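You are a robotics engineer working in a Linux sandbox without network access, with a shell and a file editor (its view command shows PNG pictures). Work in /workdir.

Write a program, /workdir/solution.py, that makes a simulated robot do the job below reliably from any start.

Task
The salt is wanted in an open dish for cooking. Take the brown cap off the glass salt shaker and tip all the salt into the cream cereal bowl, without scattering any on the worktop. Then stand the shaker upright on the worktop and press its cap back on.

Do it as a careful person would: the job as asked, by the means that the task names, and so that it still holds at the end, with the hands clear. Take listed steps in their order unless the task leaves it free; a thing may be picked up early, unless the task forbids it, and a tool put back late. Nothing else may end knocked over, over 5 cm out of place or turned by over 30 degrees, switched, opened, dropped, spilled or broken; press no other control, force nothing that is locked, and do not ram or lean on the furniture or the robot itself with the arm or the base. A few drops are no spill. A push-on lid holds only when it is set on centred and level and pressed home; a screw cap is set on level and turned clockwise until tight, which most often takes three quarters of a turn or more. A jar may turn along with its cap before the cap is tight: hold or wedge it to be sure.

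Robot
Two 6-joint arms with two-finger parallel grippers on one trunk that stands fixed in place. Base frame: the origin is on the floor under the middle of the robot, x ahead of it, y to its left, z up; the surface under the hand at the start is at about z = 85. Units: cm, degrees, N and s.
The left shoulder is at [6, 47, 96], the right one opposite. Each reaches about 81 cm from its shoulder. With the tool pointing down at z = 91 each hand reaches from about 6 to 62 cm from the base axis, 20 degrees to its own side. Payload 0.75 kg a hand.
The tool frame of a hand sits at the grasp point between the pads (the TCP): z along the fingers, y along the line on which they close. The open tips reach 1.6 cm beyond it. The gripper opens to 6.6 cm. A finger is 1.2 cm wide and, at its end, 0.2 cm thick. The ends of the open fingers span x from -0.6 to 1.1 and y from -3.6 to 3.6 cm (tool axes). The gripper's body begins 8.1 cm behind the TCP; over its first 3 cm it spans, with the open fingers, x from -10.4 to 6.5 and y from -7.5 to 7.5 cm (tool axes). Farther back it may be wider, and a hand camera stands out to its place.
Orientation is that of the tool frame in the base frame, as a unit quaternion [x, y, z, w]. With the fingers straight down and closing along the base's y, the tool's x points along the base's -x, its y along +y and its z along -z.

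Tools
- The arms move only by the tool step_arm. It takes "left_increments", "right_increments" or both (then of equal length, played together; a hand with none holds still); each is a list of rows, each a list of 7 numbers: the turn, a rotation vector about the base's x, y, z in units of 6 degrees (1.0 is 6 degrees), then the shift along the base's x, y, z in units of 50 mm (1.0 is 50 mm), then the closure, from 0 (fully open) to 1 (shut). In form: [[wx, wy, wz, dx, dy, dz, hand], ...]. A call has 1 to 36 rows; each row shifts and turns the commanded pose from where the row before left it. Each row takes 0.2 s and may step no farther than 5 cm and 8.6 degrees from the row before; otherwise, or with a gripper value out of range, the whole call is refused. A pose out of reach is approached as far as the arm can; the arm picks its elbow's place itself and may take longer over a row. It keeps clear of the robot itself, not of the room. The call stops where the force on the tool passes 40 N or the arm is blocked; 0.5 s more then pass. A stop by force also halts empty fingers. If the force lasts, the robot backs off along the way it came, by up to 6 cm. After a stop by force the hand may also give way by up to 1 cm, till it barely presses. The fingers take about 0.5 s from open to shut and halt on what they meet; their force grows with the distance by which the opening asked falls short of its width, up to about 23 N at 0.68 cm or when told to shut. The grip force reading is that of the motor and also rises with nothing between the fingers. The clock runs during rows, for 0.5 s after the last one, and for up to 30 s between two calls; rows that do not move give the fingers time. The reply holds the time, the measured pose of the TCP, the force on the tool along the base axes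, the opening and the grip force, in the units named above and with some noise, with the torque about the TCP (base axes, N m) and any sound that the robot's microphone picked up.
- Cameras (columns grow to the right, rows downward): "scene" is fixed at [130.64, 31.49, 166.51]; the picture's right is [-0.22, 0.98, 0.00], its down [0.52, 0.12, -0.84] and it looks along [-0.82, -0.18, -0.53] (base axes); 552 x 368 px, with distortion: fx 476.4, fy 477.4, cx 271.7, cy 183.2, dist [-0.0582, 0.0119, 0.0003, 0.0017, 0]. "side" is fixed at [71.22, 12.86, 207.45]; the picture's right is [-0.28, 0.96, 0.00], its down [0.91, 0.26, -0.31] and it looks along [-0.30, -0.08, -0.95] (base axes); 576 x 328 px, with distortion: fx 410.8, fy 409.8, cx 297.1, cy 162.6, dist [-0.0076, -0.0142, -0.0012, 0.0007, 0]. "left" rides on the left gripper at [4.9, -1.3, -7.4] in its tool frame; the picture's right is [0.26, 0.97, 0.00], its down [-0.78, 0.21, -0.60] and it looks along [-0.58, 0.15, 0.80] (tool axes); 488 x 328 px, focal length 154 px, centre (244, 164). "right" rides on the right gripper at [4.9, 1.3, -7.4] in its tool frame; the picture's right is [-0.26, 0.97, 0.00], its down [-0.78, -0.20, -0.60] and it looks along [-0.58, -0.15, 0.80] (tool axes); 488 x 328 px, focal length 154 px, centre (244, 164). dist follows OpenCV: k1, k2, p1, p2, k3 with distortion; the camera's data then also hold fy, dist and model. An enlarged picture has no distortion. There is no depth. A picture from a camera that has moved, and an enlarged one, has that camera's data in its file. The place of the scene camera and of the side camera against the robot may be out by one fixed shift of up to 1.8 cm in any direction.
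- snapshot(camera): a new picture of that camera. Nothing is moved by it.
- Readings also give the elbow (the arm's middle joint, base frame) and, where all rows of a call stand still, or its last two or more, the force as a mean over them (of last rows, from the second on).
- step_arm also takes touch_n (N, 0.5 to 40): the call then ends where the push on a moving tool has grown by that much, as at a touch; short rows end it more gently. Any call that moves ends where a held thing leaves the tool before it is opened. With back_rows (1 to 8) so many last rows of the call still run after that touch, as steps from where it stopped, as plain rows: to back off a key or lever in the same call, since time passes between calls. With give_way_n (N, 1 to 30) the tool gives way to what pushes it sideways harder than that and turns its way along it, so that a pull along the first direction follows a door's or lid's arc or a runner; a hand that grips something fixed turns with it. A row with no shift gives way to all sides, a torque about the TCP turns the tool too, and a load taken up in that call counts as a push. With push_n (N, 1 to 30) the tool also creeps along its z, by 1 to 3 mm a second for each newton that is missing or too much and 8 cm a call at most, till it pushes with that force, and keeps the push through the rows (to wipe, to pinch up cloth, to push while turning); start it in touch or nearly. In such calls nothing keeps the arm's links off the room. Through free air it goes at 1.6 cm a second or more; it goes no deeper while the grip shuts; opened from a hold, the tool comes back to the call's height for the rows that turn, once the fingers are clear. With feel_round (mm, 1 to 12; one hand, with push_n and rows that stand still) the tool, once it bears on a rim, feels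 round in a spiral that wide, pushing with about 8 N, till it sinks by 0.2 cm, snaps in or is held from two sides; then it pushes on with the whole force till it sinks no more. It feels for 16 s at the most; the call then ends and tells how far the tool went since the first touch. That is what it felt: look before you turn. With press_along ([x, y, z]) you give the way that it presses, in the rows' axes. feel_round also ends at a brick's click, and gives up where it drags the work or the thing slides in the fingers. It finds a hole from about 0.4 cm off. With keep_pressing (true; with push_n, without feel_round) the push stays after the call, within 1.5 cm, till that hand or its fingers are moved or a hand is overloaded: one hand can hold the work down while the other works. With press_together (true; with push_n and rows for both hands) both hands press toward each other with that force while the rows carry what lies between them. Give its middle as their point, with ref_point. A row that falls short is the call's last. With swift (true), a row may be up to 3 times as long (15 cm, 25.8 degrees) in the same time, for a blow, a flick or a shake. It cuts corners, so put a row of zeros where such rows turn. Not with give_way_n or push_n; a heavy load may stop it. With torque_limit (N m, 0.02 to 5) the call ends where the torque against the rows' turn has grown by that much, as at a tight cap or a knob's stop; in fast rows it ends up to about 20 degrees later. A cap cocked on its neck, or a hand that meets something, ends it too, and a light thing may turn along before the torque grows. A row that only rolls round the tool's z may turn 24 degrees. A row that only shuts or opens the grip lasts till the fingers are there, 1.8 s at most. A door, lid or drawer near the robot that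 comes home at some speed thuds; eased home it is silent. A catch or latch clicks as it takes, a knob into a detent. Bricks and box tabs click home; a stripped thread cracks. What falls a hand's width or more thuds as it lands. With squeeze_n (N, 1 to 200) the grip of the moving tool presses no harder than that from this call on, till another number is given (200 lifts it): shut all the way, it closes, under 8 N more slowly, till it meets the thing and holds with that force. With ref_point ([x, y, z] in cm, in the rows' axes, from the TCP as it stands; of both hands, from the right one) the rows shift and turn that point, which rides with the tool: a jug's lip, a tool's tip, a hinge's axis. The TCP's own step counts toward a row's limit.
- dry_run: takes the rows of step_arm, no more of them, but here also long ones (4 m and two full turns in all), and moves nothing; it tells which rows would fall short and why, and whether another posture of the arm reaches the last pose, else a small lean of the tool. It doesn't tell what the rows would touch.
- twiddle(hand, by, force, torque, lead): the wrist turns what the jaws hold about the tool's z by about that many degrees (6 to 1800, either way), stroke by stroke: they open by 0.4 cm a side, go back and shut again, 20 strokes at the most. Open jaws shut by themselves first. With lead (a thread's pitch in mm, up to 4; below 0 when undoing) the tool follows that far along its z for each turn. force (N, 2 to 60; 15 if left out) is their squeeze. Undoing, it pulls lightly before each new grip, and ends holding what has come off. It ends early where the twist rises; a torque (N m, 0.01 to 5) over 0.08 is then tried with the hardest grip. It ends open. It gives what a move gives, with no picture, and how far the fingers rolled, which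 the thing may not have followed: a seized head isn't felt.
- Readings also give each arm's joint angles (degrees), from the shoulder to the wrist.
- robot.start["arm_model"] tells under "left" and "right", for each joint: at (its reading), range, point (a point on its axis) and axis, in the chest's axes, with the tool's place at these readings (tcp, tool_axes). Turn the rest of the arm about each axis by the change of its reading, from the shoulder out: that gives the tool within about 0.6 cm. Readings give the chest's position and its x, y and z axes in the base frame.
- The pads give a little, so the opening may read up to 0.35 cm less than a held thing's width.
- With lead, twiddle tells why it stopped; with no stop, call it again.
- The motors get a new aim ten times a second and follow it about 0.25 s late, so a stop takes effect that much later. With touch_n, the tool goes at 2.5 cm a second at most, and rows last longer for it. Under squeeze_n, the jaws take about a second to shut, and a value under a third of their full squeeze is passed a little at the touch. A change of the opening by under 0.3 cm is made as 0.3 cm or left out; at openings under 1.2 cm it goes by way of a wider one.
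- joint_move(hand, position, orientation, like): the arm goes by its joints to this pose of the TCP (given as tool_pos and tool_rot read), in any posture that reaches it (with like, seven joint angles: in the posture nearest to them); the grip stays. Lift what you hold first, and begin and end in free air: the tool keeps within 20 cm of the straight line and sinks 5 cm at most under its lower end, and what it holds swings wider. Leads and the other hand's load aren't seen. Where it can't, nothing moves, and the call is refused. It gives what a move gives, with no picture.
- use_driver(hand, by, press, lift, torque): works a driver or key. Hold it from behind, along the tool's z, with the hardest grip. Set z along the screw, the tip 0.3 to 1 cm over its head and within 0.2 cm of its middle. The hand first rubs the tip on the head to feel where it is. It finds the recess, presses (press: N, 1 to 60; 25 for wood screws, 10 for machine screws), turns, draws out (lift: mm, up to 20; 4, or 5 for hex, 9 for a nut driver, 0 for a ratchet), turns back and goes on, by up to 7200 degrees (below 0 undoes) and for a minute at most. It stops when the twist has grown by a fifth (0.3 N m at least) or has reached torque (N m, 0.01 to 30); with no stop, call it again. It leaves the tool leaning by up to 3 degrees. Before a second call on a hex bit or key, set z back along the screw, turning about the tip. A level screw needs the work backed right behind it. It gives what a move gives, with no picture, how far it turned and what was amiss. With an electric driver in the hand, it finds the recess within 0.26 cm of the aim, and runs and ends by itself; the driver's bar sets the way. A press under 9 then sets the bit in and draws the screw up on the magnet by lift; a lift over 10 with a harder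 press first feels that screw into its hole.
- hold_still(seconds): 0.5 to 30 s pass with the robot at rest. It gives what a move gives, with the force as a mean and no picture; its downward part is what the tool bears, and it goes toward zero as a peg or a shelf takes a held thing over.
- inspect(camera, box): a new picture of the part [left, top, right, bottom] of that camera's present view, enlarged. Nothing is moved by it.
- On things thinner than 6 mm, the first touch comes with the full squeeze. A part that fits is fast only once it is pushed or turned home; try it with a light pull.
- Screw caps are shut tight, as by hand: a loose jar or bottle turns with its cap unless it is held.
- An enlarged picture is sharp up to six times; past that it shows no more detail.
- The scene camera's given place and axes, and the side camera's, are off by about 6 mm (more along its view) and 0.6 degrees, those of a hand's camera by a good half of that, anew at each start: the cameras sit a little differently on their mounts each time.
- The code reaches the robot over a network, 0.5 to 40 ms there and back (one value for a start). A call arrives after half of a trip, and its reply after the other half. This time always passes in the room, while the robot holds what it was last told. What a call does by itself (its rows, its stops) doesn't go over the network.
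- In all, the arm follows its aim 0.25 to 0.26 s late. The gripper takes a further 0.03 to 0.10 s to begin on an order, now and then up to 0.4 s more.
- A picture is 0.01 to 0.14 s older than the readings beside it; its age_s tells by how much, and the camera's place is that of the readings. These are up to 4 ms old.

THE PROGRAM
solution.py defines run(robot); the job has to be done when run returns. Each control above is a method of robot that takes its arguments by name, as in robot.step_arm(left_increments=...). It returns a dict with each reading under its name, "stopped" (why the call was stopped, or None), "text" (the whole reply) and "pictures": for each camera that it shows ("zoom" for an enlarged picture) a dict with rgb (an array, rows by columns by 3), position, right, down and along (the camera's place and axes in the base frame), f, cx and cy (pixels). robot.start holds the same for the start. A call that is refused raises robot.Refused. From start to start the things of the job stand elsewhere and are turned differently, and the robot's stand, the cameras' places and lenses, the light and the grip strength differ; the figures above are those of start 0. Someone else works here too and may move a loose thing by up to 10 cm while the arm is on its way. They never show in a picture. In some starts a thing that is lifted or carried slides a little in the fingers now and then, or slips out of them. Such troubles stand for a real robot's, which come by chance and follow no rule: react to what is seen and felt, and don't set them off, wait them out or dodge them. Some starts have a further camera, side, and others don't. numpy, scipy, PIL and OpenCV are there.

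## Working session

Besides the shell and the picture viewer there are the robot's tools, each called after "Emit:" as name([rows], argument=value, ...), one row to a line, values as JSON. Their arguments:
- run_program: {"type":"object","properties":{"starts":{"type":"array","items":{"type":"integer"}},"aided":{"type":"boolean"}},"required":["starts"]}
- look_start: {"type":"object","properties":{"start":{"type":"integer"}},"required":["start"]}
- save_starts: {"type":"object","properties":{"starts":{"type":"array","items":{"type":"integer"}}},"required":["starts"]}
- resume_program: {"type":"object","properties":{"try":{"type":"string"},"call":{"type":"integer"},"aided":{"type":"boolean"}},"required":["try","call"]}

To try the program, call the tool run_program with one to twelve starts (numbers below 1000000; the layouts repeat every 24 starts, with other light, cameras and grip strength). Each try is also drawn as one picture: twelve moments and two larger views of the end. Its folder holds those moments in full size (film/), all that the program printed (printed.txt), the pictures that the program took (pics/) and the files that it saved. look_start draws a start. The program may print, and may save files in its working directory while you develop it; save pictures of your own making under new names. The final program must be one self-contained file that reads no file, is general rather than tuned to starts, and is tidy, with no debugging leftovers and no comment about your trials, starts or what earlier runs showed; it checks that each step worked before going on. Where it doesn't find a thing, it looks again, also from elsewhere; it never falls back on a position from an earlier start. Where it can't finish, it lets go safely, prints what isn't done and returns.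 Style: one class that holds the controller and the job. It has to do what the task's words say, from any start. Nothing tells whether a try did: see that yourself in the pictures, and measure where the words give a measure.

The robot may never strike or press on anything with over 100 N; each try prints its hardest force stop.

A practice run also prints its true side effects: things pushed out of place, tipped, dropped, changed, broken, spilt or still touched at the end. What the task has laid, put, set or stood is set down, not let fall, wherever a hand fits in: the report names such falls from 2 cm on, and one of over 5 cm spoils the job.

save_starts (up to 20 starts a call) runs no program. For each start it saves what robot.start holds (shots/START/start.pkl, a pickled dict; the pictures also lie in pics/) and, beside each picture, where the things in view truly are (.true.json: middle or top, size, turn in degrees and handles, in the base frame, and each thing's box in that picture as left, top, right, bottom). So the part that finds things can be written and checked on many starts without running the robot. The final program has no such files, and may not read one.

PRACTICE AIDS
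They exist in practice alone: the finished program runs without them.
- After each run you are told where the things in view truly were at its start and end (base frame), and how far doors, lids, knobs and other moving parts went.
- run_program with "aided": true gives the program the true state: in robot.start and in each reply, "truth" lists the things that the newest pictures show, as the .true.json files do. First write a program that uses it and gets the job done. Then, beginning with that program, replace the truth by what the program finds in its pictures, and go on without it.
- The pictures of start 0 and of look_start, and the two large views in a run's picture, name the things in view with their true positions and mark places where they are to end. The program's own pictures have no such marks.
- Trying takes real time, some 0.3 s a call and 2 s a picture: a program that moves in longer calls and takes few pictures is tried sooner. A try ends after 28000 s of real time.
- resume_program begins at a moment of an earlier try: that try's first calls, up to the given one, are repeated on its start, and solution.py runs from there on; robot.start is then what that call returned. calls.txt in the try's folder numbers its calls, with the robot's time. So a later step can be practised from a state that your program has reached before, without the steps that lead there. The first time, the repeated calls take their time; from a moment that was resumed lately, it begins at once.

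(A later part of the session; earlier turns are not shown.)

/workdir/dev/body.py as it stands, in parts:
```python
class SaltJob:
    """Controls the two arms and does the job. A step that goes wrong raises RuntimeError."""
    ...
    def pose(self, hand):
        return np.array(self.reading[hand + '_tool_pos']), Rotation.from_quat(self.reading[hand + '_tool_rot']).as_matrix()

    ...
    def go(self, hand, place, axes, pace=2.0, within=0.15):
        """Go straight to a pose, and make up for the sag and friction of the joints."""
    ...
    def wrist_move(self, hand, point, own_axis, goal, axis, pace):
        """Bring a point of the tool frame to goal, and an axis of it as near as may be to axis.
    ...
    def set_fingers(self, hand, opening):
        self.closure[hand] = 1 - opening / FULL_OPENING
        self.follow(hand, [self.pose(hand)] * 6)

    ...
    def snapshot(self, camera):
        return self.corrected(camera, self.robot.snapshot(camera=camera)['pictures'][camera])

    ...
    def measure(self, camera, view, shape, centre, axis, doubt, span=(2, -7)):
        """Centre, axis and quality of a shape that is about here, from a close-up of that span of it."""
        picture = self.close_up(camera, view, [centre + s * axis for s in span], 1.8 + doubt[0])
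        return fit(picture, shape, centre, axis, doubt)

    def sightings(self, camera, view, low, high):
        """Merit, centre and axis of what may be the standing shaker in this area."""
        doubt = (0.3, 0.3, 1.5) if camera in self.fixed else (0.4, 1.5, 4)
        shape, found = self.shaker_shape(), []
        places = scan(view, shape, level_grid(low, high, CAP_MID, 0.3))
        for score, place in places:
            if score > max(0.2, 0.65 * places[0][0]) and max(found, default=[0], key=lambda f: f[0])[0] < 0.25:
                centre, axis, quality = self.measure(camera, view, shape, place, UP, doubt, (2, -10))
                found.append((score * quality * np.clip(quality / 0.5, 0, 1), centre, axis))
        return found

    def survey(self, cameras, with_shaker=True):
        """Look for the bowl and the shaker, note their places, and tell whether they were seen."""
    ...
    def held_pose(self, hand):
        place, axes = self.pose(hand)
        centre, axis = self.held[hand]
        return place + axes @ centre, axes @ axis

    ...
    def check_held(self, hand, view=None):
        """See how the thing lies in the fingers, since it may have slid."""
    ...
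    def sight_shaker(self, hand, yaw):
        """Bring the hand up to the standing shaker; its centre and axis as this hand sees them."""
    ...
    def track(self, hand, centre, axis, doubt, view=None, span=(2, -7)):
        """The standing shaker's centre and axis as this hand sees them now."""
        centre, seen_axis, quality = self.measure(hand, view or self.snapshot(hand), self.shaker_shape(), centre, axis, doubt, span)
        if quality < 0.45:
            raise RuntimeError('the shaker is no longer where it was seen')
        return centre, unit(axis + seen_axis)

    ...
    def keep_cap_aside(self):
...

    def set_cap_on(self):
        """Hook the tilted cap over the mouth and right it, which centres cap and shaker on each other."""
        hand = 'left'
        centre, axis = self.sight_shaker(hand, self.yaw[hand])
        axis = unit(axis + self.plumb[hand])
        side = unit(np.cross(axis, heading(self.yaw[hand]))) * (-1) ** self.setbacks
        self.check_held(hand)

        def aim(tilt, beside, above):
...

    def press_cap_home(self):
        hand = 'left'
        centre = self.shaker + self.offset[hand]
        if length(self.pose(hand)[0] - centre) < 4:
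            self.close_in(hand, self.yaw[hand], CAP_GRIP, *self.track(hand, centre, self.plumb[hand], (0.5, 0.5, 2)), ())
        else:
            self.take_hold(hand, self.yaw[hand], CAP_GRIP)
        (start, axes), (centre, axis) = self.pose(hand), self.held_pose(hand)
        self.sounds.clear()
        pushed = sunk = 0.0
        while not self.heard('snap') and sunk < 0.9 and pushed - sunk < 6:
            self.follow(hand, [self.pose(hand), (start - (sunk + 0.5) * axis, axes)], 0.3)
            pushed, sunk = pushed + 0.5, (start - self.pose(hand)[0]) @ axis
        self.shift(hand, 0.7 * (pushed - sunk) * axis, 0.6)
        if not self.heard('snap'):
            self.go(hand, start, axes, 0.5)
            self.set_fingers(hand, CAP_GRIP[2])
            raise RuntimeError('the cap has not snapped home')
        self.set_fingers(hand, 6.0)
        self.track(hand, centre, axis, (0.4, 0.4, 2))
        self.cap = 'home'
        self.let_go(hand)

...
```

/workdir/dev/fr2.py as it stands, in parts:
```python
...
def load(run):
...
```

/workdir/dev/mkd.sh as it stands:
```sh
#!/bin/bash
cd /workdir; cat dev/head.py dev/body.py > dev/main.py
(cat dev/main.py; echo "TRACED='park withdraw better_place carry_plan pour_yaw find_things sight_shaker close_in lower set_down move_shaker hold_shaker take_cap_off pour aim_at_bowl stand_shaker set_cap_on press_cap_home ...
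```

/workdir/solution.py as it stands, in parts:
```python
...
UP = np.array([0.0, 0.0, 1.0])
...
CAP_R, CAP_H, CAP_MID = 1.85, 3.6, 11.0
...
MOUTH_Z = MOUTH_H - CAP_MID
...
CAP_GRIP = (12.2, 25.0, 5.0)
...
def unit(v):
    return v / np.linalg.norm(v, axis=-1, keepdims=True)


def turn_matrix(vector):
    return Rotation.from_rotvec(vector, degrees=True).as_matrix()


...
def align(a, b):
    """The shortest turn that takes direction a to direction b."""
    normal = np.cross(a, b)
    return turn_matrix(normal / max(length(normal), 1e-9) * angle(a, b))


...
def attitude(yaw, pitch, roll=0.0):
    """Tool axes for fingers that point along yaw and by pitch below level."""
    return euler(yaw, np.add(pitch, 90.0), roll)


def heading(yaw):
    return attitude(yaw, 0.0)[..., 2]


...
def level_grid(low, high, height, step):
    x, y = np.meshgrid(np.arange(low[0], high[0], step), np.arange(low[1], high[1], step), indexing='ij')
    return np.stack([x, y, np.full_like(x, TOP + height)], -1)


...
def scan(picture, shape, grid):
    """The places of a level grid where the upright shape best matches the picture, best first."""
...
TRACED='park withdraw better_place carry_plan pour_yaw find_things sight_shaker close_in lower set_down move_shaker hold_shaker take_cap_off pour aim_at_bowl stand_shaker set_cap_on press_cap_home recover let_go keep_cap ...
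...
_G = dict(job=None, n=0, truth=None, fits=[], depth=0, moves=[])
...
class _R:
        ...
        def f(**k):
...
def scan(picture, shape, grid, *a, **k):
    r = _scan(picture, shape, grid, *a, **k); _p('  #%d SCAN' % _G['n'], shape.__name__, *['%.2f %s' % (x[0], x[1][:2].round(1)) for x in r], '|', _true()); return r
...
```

```bash
cd /workdir/dev && sed -n 268,310p body.py; cat wrap.py; cat ctx.sh short.sh mke.sh; ls /workdir /workdir/runs | tail -50
```

```text
        return found

    def survey(self, cameras, with_shaker=True):
        """Look for the bowl and the shaker, note their places, and tell whether they were seen."""
        low, high = (24, -48), (80, 38)
        rims, votes = [], []
        for camera in cameras:
            view = self.snapshot(camera)
            score, rim = scan(view, rim_shape, level_grid(low, high, BOWL_H, 0.35))[0]
            if score > 0.5:
                if camera not in self.offset and not (rims and length(rim - rims[0]) > 6):
                    self.offset[camera] = rim - rims[0] if rims else np.zeros(3)
                rims.append(on_top(rim - self.offset.get(camera, 0), BOWL_H))
            if with_shaker:
                votes += [(merit, on_top(centre - self.offset.get(camera, 0), CAP_MID))
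                          for merit, centre, _ in self.sightings(camera, view, low, high)]
        if rims:
            self.bowl = rims[0]
        support = [sum(merit for merit, other in votes if length(other - place) < 4) for _, place in votes]
        seen = max(support, default=0) > 0.14
        if seen:
            self.shaker = votes[np.argmax(support)][1]
        return bool(rims) and (seen or not with_shaker)

    def find_things(self):
        """Find shaker and bowl with the fixed cameras, and failing that with the hands' own."""
        for hand in self.shoulder:
            self.calibrate(hand)
            self.park(hand)
            self.calibrate(hand)
        self.shaker = self.bowl = None
        self.survey(self.fixed)
        for hand, y in (('left', 12), ('right', -18), ('left', 0), ('right', 0)):
            if self.shaker is None or self.bowl is None:
                self.swing(hand, np.array([32.0, y, TOP + 30]), attitude(-np.sign(self.shoulder[hand][1]) * 20, 80))
                self.survey([hand])
                self.park(hand)
        if self.shaker is None or self.bowl is None:
            raise RuntimeError('the shaker or the bowl is nowhere to be seen')
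        if self.free_area is None:
            (x, y, _), (bowl_x, bowl_y, _) = self.shaker, self.bowl
            self.free_area = (min(x, bowl_x, 42), bowl_y + 4), (max(x, bowl_x, 56), max(y, bowl_y + 22) + 1)



# ---- development wrapper ----
import sys as _sys, traceback as _tb, pickle as _pk
np.set_printoptions(precision=2, suppress=True, linewidth=220, legacy='1.25')
_G = dict(job=None, n=0, truth=None, fits=[], depth=0, moves=[])
def _p(*a):
    j = _G['job']; print('%6.1f' % (j.reading['time_s'] if j else 0), ' ' * _G['depth'], *a, file=_G['log'], flush=True)
def _true():
    T = _G['truth'] or []
    return ' '.join('%s%s/%d' % (t['name'][:4], t['centre'], t['tilt']) for t in T if t['name'] in ('salt shaker', 'cereal bowl') or (t['name'] == 'lid' and abs(max(t['size']) - 3.7) < .15 and min(t['size']) > 3))
class _R:
    def __init__(s, r): s.r = r; s.start = r.start; s.Refused = r.Refused
    def __getattr__(s, n):
        def f(**k):
            r = getattr(s.r, n)(**k); _G['n'] += 1
            if r.get('truth'): _G['truth'] = r['truth']
            if n in ('step_arm', 'hold_still'):
                h = 'left' if 'left_increments' in k else 'right'
                _G['moves'].append((k, {a: b for a, b in r.items() if a not in ('pictures', 'truth')}))
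                extra = [l for l in r['text'].split('\n') if l.startswith(('heard', 'stop')) or 'short' in l or 'reach' in l]
                _p('  #%d %s %s n=%d' % (_G['n'], n[:4], h[0], len(k.get(h + '_increments', []))), np.array(r[h + '_tool_pos']), 'q', np.round(np.delete(r[h + '_joint angles'], 2)), 'F', np.round(r[h + '_ft_force']), 'w', r[h + '_gripper_width'], *extra)
            return r
        return f
_fit, _scan = fit, scan
def fit(picture, shape, centre, axis, doubt):
    c, a, q = _fit(picture, shape, centre, axis, doubt); i = len(_G['fits'])
    _p('  #%d FIT%d' % (_G['n'], i), shape.__name__, c, np.degrees(a[:2]).round(1), 'd', c - centre, 'q %.2f' % q, '|', _true())
    _G['fits'].append(dict(pic=picture, shape=shape.__name__, centre=centre, axis=axis, doubt=doubt, out=(c, a, q), truth=_G['truth'], t=_G['job'].reading['time_s']))
    return c, a, q
def scan(picture, shape, grid, *a, **k):
    r = _scan(picture, shape, grid, *a, **k); _p('  #%d SCAN' % _G['n'], shape.__name__, *['%.2f %s' % (x[0], x[1][:2].round(1)) for x in r], '|', _true()); return r
def _trace(name):
    f = getattr(SaltJob, name)
    def g(self, *a, **k):
        _p('>', name, *[x for x in a if not isinstance(x, dict) and not callable(x) and np.size(x) < 5]); _G['depth'] += 1
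        try:
            r = f(self, *a, **k)
            if r is not None: _p('=', name, r)
            return r
        except Exception as e:
            _p('!', name, repr(e)); raise
        finally: _G['depth'] -= 1
    setattr(SaltJob, name, g)
for _n in TRACED:
    if hasattr(SaltJob, _n): _trace(_n)
def run(robot):
    _G['log'] = open('log.txt', 'w'); job = _G['job'] = SaltJob(_R(robot))
    try: job.run()
    except Exception: _p(_tb.format_exc()); print('EXC', _tb.format_exc().strip().split('\n')[-1])
    _G['moves'].insert(0, ({}, {a: b for a, b in robot.start.items() if a not in ('pictures', 'truth')}))
    _pk.dump(_G['fits'], open('fits.pkl', 'wb')); _pk.dump(_G['moves'], open('moves.pkl', 'wb'))
#!/bin/bash
# ctx.sh run before after : context of the first failures
n=$(grep -n ' ! ' runs/$1/log.txt | sed -n "${4:-1}p" | cut -d: -f1); dev/short.sh runs/$1/log.txt | sed -n "$((n-$2)),$((n+$3))p" | cut -c1-175
#!/bin/bash
sed -E 's/cere\[[^]]*\]\/[0-9]+ //; s/ turn .*//; s/ q \[[^]]*\]//; s/  +/ /g' $1
#!/bin/bash
cd /workdir; dev/mkd.sh; (cat dev/am17.py dev/exh.py dev/$1.py) >> solution.py

/workdir/runs:
003_start13
004_start2
005_start10
005_start11
005_start15
005_start17
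005_start3
005_start4
006_start17
007_start17
008_start17
009_start17
010_start17
011_start17
012_start17
013_start0
013_start17
013_start5
014_start0
015_start0
016_start0
017_start1
017_start2
017_start3
017_start4
018_start4
019_start0
020_start0
021_start0
022_start0
023_start0
024_start0
025_start0
025_start1
025_start17
025_start4
025_start5
025_start6
026_start1
026_start10
026_start11
026_start12
026_start4
026_start5
026_start6
026_start7
026_start8
026_start9
```

```bash
cd /workdir; for s in 9 11 1 8; do echo "=== $s"; dev/short.sh runs/026_start$s/log.txt | awk '/> set_cap_on/{p=1} /> press_cap_home/{p=0} p' | cut -c1-190; done
```

```text
=== 9
 133.4 > set_cap_on
 133.4 > sight_shaker left -107.0
 133.4 #143 step l n=6 [ 44.29 5.66 104.38] F [-18. 12. -5.] w 3.49
 135.1 #144 step l n=1 [ 44.36 5.53 104.17] F [-22. 13. -7.] w 3.49
 135.9 #145 SCAN open_shape 0.45 [ 32.9 -13.2] 0.44 [41.6 -0.6] 0.40 [33.5 0.3] | salt[41.8, -1.7, 90.2]/0 lid[44.4, 5.5, 102.7]/14
 135.9 #146 FIT36 open_shape [ 33.75 -12.73 96.35] [9.9 1.7] d [0.87 0.49 0.35] q 0.48 | salt[41.8, -1.7, 90.2]/0 lid[44.4, 5.5, 102.7]/14
 135.9 #147 FIT37 open_shape [41.67 -3.01 95.39] [ 2.1 -3.1] d [ 0.08 -2.39 -0.61] q 0.64 | salt[41.8, -1.7, 90.2]/0 lid[44.4, 5.5, 102.7]/14
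 135.9 = sight_shaker (array([41.67, -3.01, 95.39]), array([ 0.04, -0.05, 1. ]))
 135.9 #149 FIT38 cap_shape [ 44.56 5.62 102.94] [ -3.3 -11.4] d [ 0.01 0. -0.01] q 0.58 | salt[41.8, -1.7, 90.2]/0 lid[44.4, 5.5, 102.7]/14
 135.9 #150 step l n=5 [ 42. -3.03 101.1 ] F [-20. 16. -3.] w 3.49
 138.0 #152 FIT39 cap_shape [42.1 -3.16 99.89] [ 1.5 -2.5] d [ 0. -0.03 0.03] q 0.60 | salt[41.8, -1.7, 90.2]/0 lid[41.9, -3.2, 99.6]/4
 138.0 #153 FIT40 open_shape [41.9 -1.72 96.22] [1. 0.1] d [0.23 1.29 0.84] q 0.63 | salt[41.8, -1.7, 90.2]/0 lid[41.9, -3.3, 99.6]/4
 138.0 #154 step l n=6 [ 43.57 -2.24 100.12] F [ 7. -5. 4.] w 3.49
 140.2 #155 step l n=1 [43.38 -1.99 99.7 ] F [ 18. -16. -2.] w 3.49
 140.9 #156 step l n=1 [43.33 -1.99 99.81] F [-3. 3. -9.] w 3.49
 141.7 #158 FIT41 cap_shape [42.92 -2.01 98.68] [23.7 -9.4] d [-0.02 -0. 0.03] q 0.60 | salt[41.8, -1.7, 90.2]/0 lid[42.8, -2.2, 98.4]/25
 141.7 #159 FIT42 open_shape [41.87 -1.68 96.28] [1. 0.3] d [-0.03 0.04 0.05] q 0.70 | salt[41.8, -1.7, 90.2]/0 lid[42.7, -2.2, 98.5]/25
 141.7 #160 step l n=1 [43.21 -1.98 99.24] F [ 30. -21. 0.] w 3.49
 142.6 #161 step l n=2 [43.43 -2.02 98.99] F [ 30. -20. -0.] w 3.49
 143.6 #162 step l n=1 [43.46 -2.06 98.67] F [ 29. -20. 0.] w 3.49
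 144.3 #163 step l n=2 [42.71 -1.78 98.73] F [ 8. -7. -4.] w 3.49
 145.3 #164 step l n=11 [41.68 -1.66 98.87] F [-7. 4. -6.] w 3.49
 148.0 #165 step l n=9 [41.23 -1.64 98.79] F [ 16. -12. 3.] w 3.49
 150.3 ! set_cap_on RuntimeError('the cap has caught on the rim')
 150.3 > recover
 150.3 > keep_cap_aside
 150.3 #166 step l n=5 [ 41.26 -1.71 101.66] F [ -7. 4. -10.] w 3.49
 151.9 #167 step l n=6 [ 45.12 8.6 103.26] F [ 22. -10. -0.] w 3.49
 153.6 > let_go right
 153.6 > park right
 153.6 > set_cap_on
 153.6 > sight_shaker left -107.0
 153.6 #168 step l n=5 [ 44.29 5.75 104.31] F [-21. 13. -5.] w 3.49
 155.1 #169 step l n=1 [ 44.43 5.66 103.99] F [-22. 14. -6.] w 3.49
 155.8 #170 SCAN open_shape 0.55 [41. -0.9] 0.46 [ 33.2 -13.2] 0.40 [33.8 -6.3] | salt[41.0, -1.6, 90.2]/0 lid[44.4, 5.7, 102.5]/13
 155.8 #171 FIT43 open_shape [41.06 -1.7 96.27] [ 0.7 -0.8] d [ 0.07 -0.78 0.27] q 0.55 | salt[41.0, -1.6, 90.2]/0 lid[44.4, 5.6, 102.5]/13
 155.8 = sight_shaker (array([41.06, -1.7 , 96.27]), array([ 0.01, -0.01, 1. ]))
 155.8 #173 FIT44 cap_shape [ 44.61 5.71 102.74] [ -2.6 -11.3] d [ 0.03 -0.01 -0.06] q 0.57 | salt[41.0, -1.6, 90.2]/0 lid[44.4, 5.6, 102.5]/13
 155.8 #174 step l n=5 [ 40.66 -1.36 102.13] F [ 3. -1. 7.] w 3.49
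 157.8 #176 FIT45 cap_shape [ 40.78 -1.51 100.9 ] [ 0.1 -1.6] d [0. 0.03 0.02] q 0.61 | salt[41.0, -1.6, 90.2]/0 lid[40.5, -1.6, 100.6]/3
 157.8 #177 FIT46 open_shape [41.16 -1.65 96.19] [1.1 0.2] d [ 0.1 0.06 -0.08] q 0.73 | salt[41.0, -1.6, 90.2]/0 lid[40.5, -1.6, 100.6]/3
 157.8 #178 step l n=6 [39.57 -1.19 99.82] F [ 17. -14. -3.] w 3.49
 159.7 #180 FIT47 cap_shape [40.14 -1.49 98.76] [-21. 7.3] d [0.01 0.02 0. ] q 0.55 | salt[41.0, -1.6, 90.2]/0 lid[39.8, -1.5, 98.4]/24
 159.7 #181 FIT48 cap_shape [40.13 -1.49 98.77] [-21. 7.5] d [-0. 0.02 0.01] q 0.55 | salt[41.0, -1.6, 90.2]/0 lid[39.8, -1.5, 98.4]/24
 159.7 #182 FIT49 open_shape [41.37 -1.8 96.26] [0.7 1.2] d [ 0.21 -0.15 0.07] q 0.75 | salt[41.0, -1.6, 90.2]/0 lid[39.8, -1.5, 98.4]/24
 159.7 #183 step l n=1 [39.73 -1.23 99.54] F [ 3. -2. 5.] w 3.49
 160.8 #184 step l n=1 [39.85 -1.1 99.14] F [ 2. -1. 6.] w 3.49
 161.5 #185 step l n=2 [39.57 -1.01 98.54] F [-4. 4. 3.] w 3.49
 162.6 #186 step l n=1 [39.43 -1.17 98.53] F [-8. 8. 3.] w 3.49
 163.3 #187 step l n=3 [40.47 -1.71 98.75] F [-0. 2. 4.] w 3.49
 164.4 #188 step l n=12 [41.08 -1.59 97.88] F [-11. 10. 1.] w 3.49
 167.3 #189 step l n=9 [41.78 -1.77 97.74] F [-7. 8. 1.] w 3.49
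 169.6 #190 step l n=5 [41.78 -1.76 97.73] F [0. 0. 1.] w 4.99
=== 11
 94.4 > set_cap_on
 94.4 > sight_shaker left -95.0
 94.4 #96 step l n=7 [ 47.95 3.61 104.48] F [-21. 14. -7.] w 3.5
 96.3 #97 step l n=1 [ 47.63 3.61 103.74] F [ 21. -13. 4.] w 3.5
 97.1 #98 SCAN open_shape 0.50 [47.2 -2.4] 0.35 [ 34.3 -10.8] 0.34 [41.8 -9.6] | salt[47.1, -3.7, 90.2]/0 lid[47.7, 3.9, 103.2]/13
 97.1 #99 FIT23 open_shape [46.99 -4.15 94.97] [-0.2 -0. ] d [-0.17 -1.79 -1.03] q 0.80 | salt[47.1, -3.7, 90.2]/0 lid[47.7, 3.9, 103.1]/13
 97.1 = sight_shaker (array([46.99, -4.15, 94.97]), array([-0., -0., 1.]))
 97.1 #101 FIT24 cap_shape [ 47.77 3.64 102.57] [ -0.1 -14.8] d [-0. 0.01 0.02] q 0.57 | salt[47.1, -3.7, 90.2]/0 lid[47.7, 3.8, 103.1]/13
 97.1 #102 step l n=5 [ 46.9 -3.52 100.6 ] F [-18. 15. -1.] w 3.5
 99.0 #103 step l n=1 [ 47.21 -4.04 100.86] F [-19. 15. -2.] w 3.5
 99.7 #105 FIT25 cap_shape [47.36 -4.37 99.69] [-0.4 -1. ] d [ 0.01 -0.06 -0.03] q 0.64 | salt[47.1, -3.7, 90.2]/0 lid[47.5, -4.0, 100.3]/1
 99.7 #106 FIT26 open_shape [46.98 -4.27 95.24] [ 0.2 -0.4] d [-0.02 -0.11 0.28] q 0.81 | salt[47.1, -3.7, 90.2]/0 lid[47.5, -4.0, 100.3]/1
 99.7 #107 step l n=7 [48.48 -4.27 99.12] F [-27. 18. -3.] w 3.5
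 101.9 #109 FIT27 cap_shape [48.16 -4.55 98. ] [22.6 -2. ] d [0. 0.01 0.02] q 0.65 | salt[47.1, -3.7, 90.2]/0 lid[48.2, -4.2, 98.7]/23
 101.9 #110 FIT28 open_shape [47.06 -4.04 95.32] [-0. -1.4] d [0.09 0.22 0.08] q 0.79 | salt[47.1, -3.7, 90.2]/0 lid[48.2, -4.2, 98.7]/23
 101.9 #111 step l n=1 [48.37 -4.05 98.42] F [-27. 19. -2.] w 3.5
 102.9 #112 step l n=2 [48.54 -3.97 97.77] F [-5. 5. 2.] w 3.5
 103.9 #113 step l n=1 [48.71 -3.97 97.75] F [ 4. -2. 4.] w 3.5
 104.6 #114 step l n=2 [48.06 -3.91 97.4 ] F [-8. 5. 0.] w 3.5
 105.5 #115 step l n=11 [46.84 -3.84 97.68] F [-9. 7. 1.] w 3.5
 108.6 #116 step l n=9 [46.46 -3.85 97.65] F [-9. 7. 4.] w 3.5
 110.9 ! set_cap_on RuntimeError('the cap has caught on the rim')
 110.9 > recover
 110.9 > keep_cap_aside
 110.9 #117 step l n=5 [ 46.48 -3.87 100.41] F [-20. 14. -2.] w 3.5
 112.4 #118 step l n=2 [ 46.64 -3.75 100.84] F [10. -8. -4.] w 3.5
 113.5 #119 step l n=6 [ 47.77 6.66 102.71] F [ 21. -10. -2.] w 3.5
 115.3 > let_go right
 115.3 > park right
 115.3 > set_cap_on
 115.3 > sight_shaker left -95.0
 115.3 #120 step l n=7 [ 47.69 3.51 104.31] F [-20. 13. -6.] w 3.5
 117.3 #121 step l n=1 [ 47.68 3.61 104. ] F [-21. 12. -6.] w 3.5
 118.0 #122 SCAN open_shape 0.51 [46.3 -2.4] 0.38 [ 40.9 -10.8] 0.37 [ 34.3 -11.1] | salt[46.4, -3.7, 90.2]/0 lid[47.8, 3.8, 103.4]/14
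 118.0 #123 FIT29 open_shape [46.21 -3.95 95.06] [-0.5 -2.3] d [-0.05 -1.59 -0.94] q 0.80 | salt[46.4, -3.7, 90.2]/0 lid[47.8, 3.8, 103.4]/14
 118.0 = sight_shaker (array([46.21, -3.95, 95.06]), array([-0.01, -0.04, 1. ]))
 118.0 #125 FIT30 cap_shape [ 47.83 3.6 102.82] [ -0.7 -15.3] d [-0. 0.02 0.01] q 0.56 | salt[46.4, -3.7, 90.2]/0 lid[47.8, 3.8, 103.4]/14
 118.0 #126 step l n=5 [ 45.49 -3.83 100.76] F [ 3. -2. 6.] w 3.5
 120.0 #128 FIT31 cap_shape [45.64 -4.09 99.58] [ 0.6 -2.8] d [ 0.02 0.01 -0.02] q 0.59 | salt[46.4, -3.7, 90.2]/0 lid[45.8, -3.8, 100.2]/1
 120.0 #129 FIT32 open_shape [46.25 -3.97 95.38] [ 0.1 -1.7] d [ 0.04 -0.02 0.32] q 0.78 | salt[46.4, -3.7, 90.2]/0 lid[45.8, -3.8, 100.2]/1
 120.0 #130 step l n=7 [44.68 -3.71 98.44] F [ 18. -14. -4.] w 3.5
 122.2 #131 step l n=1 [44.63 -3.78 99.29] F [ 17. -13. -3.] w 3.5
 122.9 #133 FIT33 cap_shape [45.22 -4.09 98.31] [-23.9 0.1] d [-0.04 0.02 0. ] q 0.57 | salt[46.4, -3.7, 90.2]/0 lid[45.5, -3.6, 98.7]/25
 122.9 #134 FIT34 open_shape [46.09 -4.18 95.56] [-0.1 -1.8] d [-0.16 -0.21 0.18] q 0.78 | salt[46.4, -3.7, 90.2]/0 lid[45.5, -3.6, 98.7]/25
 122.9 #135 step l n=1 [44.5 -3.75 98.97] F [ 2. -1. 4.] w 3.5
 124.0 #136 step l n=1 [44.48 -3.76 98.37] F [-12. 11. 2.] w 3.5
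 124.7 #137 step l n=2 [44.05 -3.97 98.06] F [-7. 7. 3.] w 3.5
 125.6 #138 step l n=1 [44.11 -3.89 97.84] F [-5. 6. 3.] w 3.5
 126.4 #139 step l n=4 [45.06 -3.94 97.7 ] F [-4. 3. 1.] w 3.5
 127.7 #140 step l n=12 [45.97 -4. 97.37] F [-9. 10. 1.] w 3.5
 130.7 #141 step l n=9 [46.39 -4.17 97. ] F [-11. 11. 0.] w 3.5
 133.0 #142 step l n=5 [46.39 -4.14 96.94] F [-1. 1. -1.] w 5.02
=== 1
 149.5 > set_cap_on
 149.5 > sight_shaker left -128.0
 149.5 #152 step l n=5 [ 48.05 23.92 104.15] F [28. -5. 5.] w 3.48
 151.0 #153 step l n=1 [ 48.08 23.94 104.07] F [20. -4. 2.] w 3.48
 151.8 #154 SCAN open_shape 0.55 [43.4 17.2] 0.39 [47.3 13.6] 0.29 [37.7 18.4] | salt[42.7, 17.9, 90.2]/0 lid[48.1, 24.1, 102.0]/19
 151.8 #155 FIT36 open_shape [43.06 16.92 95.65] [0.7 4.1] d [-0.38 -0.31 -0.35] q 0.54 | salt[42.7, 17.9, 90.2]/0 lid[48.1, 24.1, 102.0]/19
 151.8 = sight_shaker (array([43.06, 16.92, 95.65]), array([0.01, 0.07, 1. ]))
 151.8 #157 FIT37 cap_shape [ 48.3 23.98 102.78] [ -8.2 -13.7] d [-0.05 0.04 0.02] q 0.56 | salt[42.7, 17.9, 90.2]/0 lid[48.1, 24.1, 102.0]/19
 151.8 #158 step l n=5 [ 43.43 17.55 101.59] F [23. -6. -2.] w 3.48
 153.7 #160 FIT38 cap_shape [ 43.45 17.14 100.32] [-0.3 4.2] d [-0.02 -0.08 -0. ] q 0.55 | salt[42.7, 17.9, 90.2]/0 lid[42.8, 17.2, 99.2]/0
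 153.7 #161 FIT39 cap_shape [ 43.45 17.11 100.32] [0. 4.1] d [-0.02 -0.1 -0. ] q 0.55 | salt[42.7, 17.9, 90.2]/0 lid[42.8, 17.2, 99.2]/0
 153.7 #162 FIT40 open_shape [43.31 17.61 97.06] [0.8 5. ] d [0.25 0.69 1.41] q 0.84 | salt[42.7, 17.9, 90.2]/0 lid[42.8, 17.2, 99.3]/0
 153.7 #163 step l n=7 [ 44.2 17.12 101.11] F [-26. 8. -2.] w 3.48
 156.2 #164 step l n=1 [ 44.62 17.23 101.01] F [-26. 8. -2.] w 3.48
 157.0 #166 FIT41 cap_shape [44.25 17.19 99.69] [ 18.2 -11.9] d [ 0.07 0.04 -0.06] q 0.59 | salt[42.7, 17.9, 90.2]/0 lid[43.8, 17.2, 98.8]/24
 157.0 #167 FIT42 open_shape [43.03 17.53 96.86] [-0.1 4. ] d [-0.28 -0.08 -0.2 ] q 0.82 | salt[42.7, 17.9, 90.2]/0 lid[43.8, 17.2, 98.8]/24
 157.0 #168 step l n=1 [44.26 17.18 99.85] F [28. -8. -2.] w 3.48
 158.0 #169 step l n=1 [44.37 16.86 99.77] F [24. -7. -2.] w 3.48
 158.7 #170 step l n=1 [44.41 16.83 99.67] F [28. -8. -2.] w 3.48
 159.4 #171 step l n=3 [43.64 17.38 99.6 ] F [ 5. -2. -4.] w 3.48
 160.6 #172 step l n=11 [42.99 17.79 99.27] F [20. -6. -2.] w 3.48
 163.3 #173 step l n=9 [42.57 18.21 98.5 ] F [23. -8. -2.] w 3.48
 165.7 #174 step l n=5 [42.45 18.25 98.52] F [10. -4. -3.] w 4.99
=== 8
 142.1 > set_cap_on
 142.1 > sight_shaker left -119.0
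 142.1 #157 step l n=4 [ 44.86 18.07 103.94] F [ 3. -0. -7.] w 3.5
 143.4 #158 step l n=1 [ 45.05 18.08 104.08] F [ 5. -2. -5.] w 3.5
 144.1 #159 SCAN open_shape 0.45 [42.3 14. ] 0.40 [37.5 11. ] 0.34 [28.5 1.4] | salt[42.0, 11.3, 90.2]/0 lid[45.4, 18.4, 104.0]/12
 144.1 #160 FIT38 open_shape [41.61 11.29 94.3 ] [-0.7 -4. ] d [-0.71 -2.7 -1.7 ] q 0.81 | salt[42.0, 11.3, 90.2]/0 lid[45.4, 18.4, 104.0]/12
 144.1 = sight_shaker (array([41.61, 11.29, 94.3 ]), array([-0.01, -0.07, 1. ]))
 144.1 #162 FIT39 cap_shape [ 45.2 18.13 102.94] [ -7.8 -12.8] d [0.04 0.05 0.01] q 0.61 | salt[42.0, 11.3, 90.2]/0 lid[45.4, 18.4, 104.0]/12
 144.1 #163 step l n=5 [ 41.42 11.02 100.08] F [1. 1. 6.] w 3.5
 146.1 #164 step l n=1 [ 41.82 10.97 100.05] F [-17. 7. -1.] w 3.5
 146.8 #166 FIT40 cap_shape [41.81 10.84 98.94] [-0.2 -3.2] d [-0.02 0.01 0.03] q 0.58 | salt[42.0, 11.3, 90.2]/0 lid[42.4, 11.2, 100.1]/0
 146.8 #167 FIT41 open_shape [41.48 11.16 94.81] [-0.7 -3.4] d [-0.14 -0.13 0.52] q 0.75 | salt[42.0, 11.3, 90.2]/0 lid[42.4, 11.1, 100.1]/0
 146.8 #168 step l n=6 [42.84 10.46 98.75] F [-20. 9. -1.] w 3.5
 148.8 #170 FIT42 cap_shape [42.45 10.49 97.68] [ 19.4 -13.8] d [ 0.01 -0.06 -0.03] q 0.65 | salt[42.0, 11.3, 90.2]/0 lid[43.0, 10.9, 98.9]/24
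 148.8 #171 FIT43 open_shape [41.46 11.09 94.78] [-0.5 -3.5] d [-0.02 -0.07 -0.04] q 0.81 | salt[42.0, 11.3, 90.2]/0 lid[43.0, 10.9, 98.9]/24
 148.8 #172 step l n=1 [42.68 10.4 97.76] F [ 4. -0. 5.] w 3.5
 149.7 #173 step l n=2 [42.83 10.3 96.9 ] F [-10. 6. 2.] w 3.5
 150.6 #174 step l n=1 [43.04 10.4 96.99] F [-4. 2. 3.] w 3.5
 151.3 #175 step l n=3 [42.3 10.6 97.24] F [ 3. -1. 3.] w 3.5
 152.4 #176 step l n=11 [41.46 11.13 96.81] F [ 5. -3. 0.] w 3.5
 155.1 #177 step l n=9 [41.04 11.46 96.37] F [-3. 2. 0.] w 3.5
 157.4 #178 step l n=5 [41.02 11.46 96.36] F [ 1. -1. 1.] w 4.99
```

```bash
cd /workdir/dev && python3 - <<'E'
s=open('body.py').read()
a=s.index("    def set_cap_on(self):"); b=s.index("    def press_cap_home(self):")
new='''    def cap_aim(self, centre, axis, tilt, beside, above):
        """The held cap's opening and axis in the tool frame, and where they are to be over the mouth."""
        cap, own_axis = self.held['left']
        side = unit(np.cross(axis, heading(self.yaw['left']))) * (-1) ** self.setbacks
        return (cap - CAP_H / 2 * own_axis, own_axis, centre + (MOUTH_Z + above) * axis + beside * side,
                turn_matrix(tilt * np.cross(axis, side)) @ axis)

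    def hover(self, centre, axis, tilt, above, within=0.3):
        opening, own_axis, goal, cap_axis = self.cap_aim(centre, axis, tilt, 0.3, above)
        usual = align(UP, axis) @ attitude(self.yaw['left'], CAP_GRIP[1])
        axes = align(axis, cap_axis) @ align(usual @ own_axis, axis) @ usual
        self.go('left', goal - axes @ opening, axes, within=within)

    def find_mouth(self):
        """Bring the tilted cap close over the open shaker; its centre and axis as the hand sees them."""
        hand = 'left'
        self.check_held(hand)
        centre, axis = self.shaker + self.offset[hand], self.plumb[hand]
        self.hover(centre, axis, 0, 4.5, 0.6)
        centre, _, quality = self.measure(hand, self.snapshot(hand), open_shape, centre, axis, (0.9, 0.9, 2), (0, -5))
        if quality < 0.58:
            centre, _ = self.sight_shaker(hand, self.yaw[hand])
        for tilt, above, doubt in ((0, 3, (0.8, 0.8, 2)), (HOOK[0][0], 1.7, (0.5, 0.5, 1.5))):
            self.hover(centre, axis, tilt, above)
            view = self.snapshot(hand)
            self.check_held(hand, view)
            centre, axis = self.track(hand, centre, axis, doubt, view, (0, -3))
        return centre, axis

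    def hook_cap(self, centre, axis):
        """Hook the tilted cap over the mouth and right it, which centres cap and shaker on each other."""
        hand = 'left'
        self.hover(centre, axis, HOOK[0][0], 0.8)
        for stage in HOOK:
            self.wrist_move(hand, *self.cap_aim(centre, axis, *stage), 0.7)
        cap, own_axis = self.held_pose(hand)
        return MOUTH_Z - (cap - CAP_H / 2 * own_axis - centre) @ axis

    def set_cap_on(self):
        hand = 'left'
        centre, axis = self.find_mouth()
        depth = self.hook_cap(centre, axis)
        centre = self.cap_aim(centre, axis, 0, HOOK[-1][1], -MOUTH_Z)[2]
        self.offset[hand], self.plumb[hand] = centre - self.shaker, axis
        if depth < 0.5:
            raise RuntimeError('the cap has caught on the rim')
        self.set_fingers(hand, CAP_GRIP[2])
        self.cap = 'loose'

'''
s=s[:a]+new+s[b:]
old=s[s.index("        places = scan(view, shape, level_grid(low, high, CAP_MID, 0.3))"):s.index("    def survey(self")]
new2='''        places = scan(view, shape, level_grid(low, high, CAP_MID, 0.3))
        for score, place in places:
            if score > max(0.2, 0.65 * places[0][0]) and max(found, default=[0], key=lambda f: f[0])[0] < 0.25:
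                centre, axis, quality = self.measure(camera, view, shape, place, UP, doubt, (2, -10))
                found.append((score * quality * np.clip(quality / 0.5, 0, 1), centre, axis))
        return found

'''
assert old==new2
open('body.py','w').write(s)
E
cat > e10.py <<'E'
TRACED += ['find_mouth']
VARIANTS = {
 'A': [(24, 0.6, 0.35), (24, 0.6, 0.35), (24, -0.4, 0.25), (12, -0.55, -0.25), (2, -0.6, -0.8)],
 'B': [(24, 0.6, 0.35), (24, 0.6, 0.35), (24, -0.2, 0.25), (14, -0.5, -0.05), (7, -0.8, -0.25), (2, -1.0, -0.8)],
}
def _full():
    T = _G['truth'] or []
    sh = [t for t in T if t['name'] == 'salt shaker']; li = [t for t in T if t['name'] == 'lid' and abs(max(t['size']) - 3.7) < .6 and min(t['size']) > 3]
    return (sh[0] if sh else None), (li[0] if li else None)
_wm = SaltJob.wrist_move
_rec = []
def wm(self, hand, point, own_axis, goal, axis, pace):
    _wm(self, hand, point, own_axis, goal, axis, pace)
    place, axes = self.pose(hand)
    self.robot.snapshot(camera='scene')
    _rec[-1]['stages'].append(dict(goal=goal, axis=axis, got=place + axes @ point, got_axis=axes @ own_axis, truth=_full()))
SaltJob.wrist_move = wm
_sco = SaltJob.set_cap_on
def sco(self):
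    global HOOK
    rng = np.random.default_rng(int(self.reading['time_s'] * 100))
    for i in range(8):
        name = list(VARIANTS)[i % len(VARIANTS)]; HOOK = VARIANTS[name]
        self.setbacks = i // len(VARIANTS)
        try:
            centre, axis = self.find_mouth()
            err = np.array([0, 0, 0.0])
            _rec.append(dict(name=name, centre=centre, axis=axis, err=err, stages=[], before=_full(), side=self.cap_aim(centre, axis, 0, 1, 0)[2] - self.cap_aim(centre, axis, 0, 0, 0)[2]))
            d = self.hook_cap(centre + err, axis); _rec[-1]['depth'] = d
            print('HOOK', name, self.setbacks % 2, round(d, 2))
            self.offset['left'] = self.cap_aim(centre, axis, 0, HOOK[-1][1], -MOUTH_Z)[2] - self.shaker
        except RuntimeError as e:
            print('ERR', e)
        self.keep_cap_aside()
        _pk.dump(_rec, open('hooks.pkl', 'wb'))
    HOOK = VARIANTS['A']; self.setbacks = 0
    SaltJob.set_cap_on = _sco
SaltJob.set_cap_on = sco
E
./mkd.sh e10; python3 -c "import ast;ast.parse(open('/workdir/solution.py').read())"; python3 -c "
import pickle;f=pickle.load(open('/workdir/runs/026_start9/fits.pkl','rb'));print([t for t in f[42]['truth'] if t['name'] in('lid','salt shaker')])"
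```

```text
[{'name': 'salt shaker', 'centre': [41.8, -1.7, 90.2], 'size': [5.6, 5.6, 10.4], 'yaw': 148.0, 'tilt': 0, 'foot_top_z': [85.0, 95.4]}, {'name': 'lid', 'centre': [42.7, -2.2, 98.5], 'size': [3.7, 3.7, 3.6], 'yaw': 148.0, 'tilt': 25, 'foot_top_z': [96.0, 101.0]}]
```

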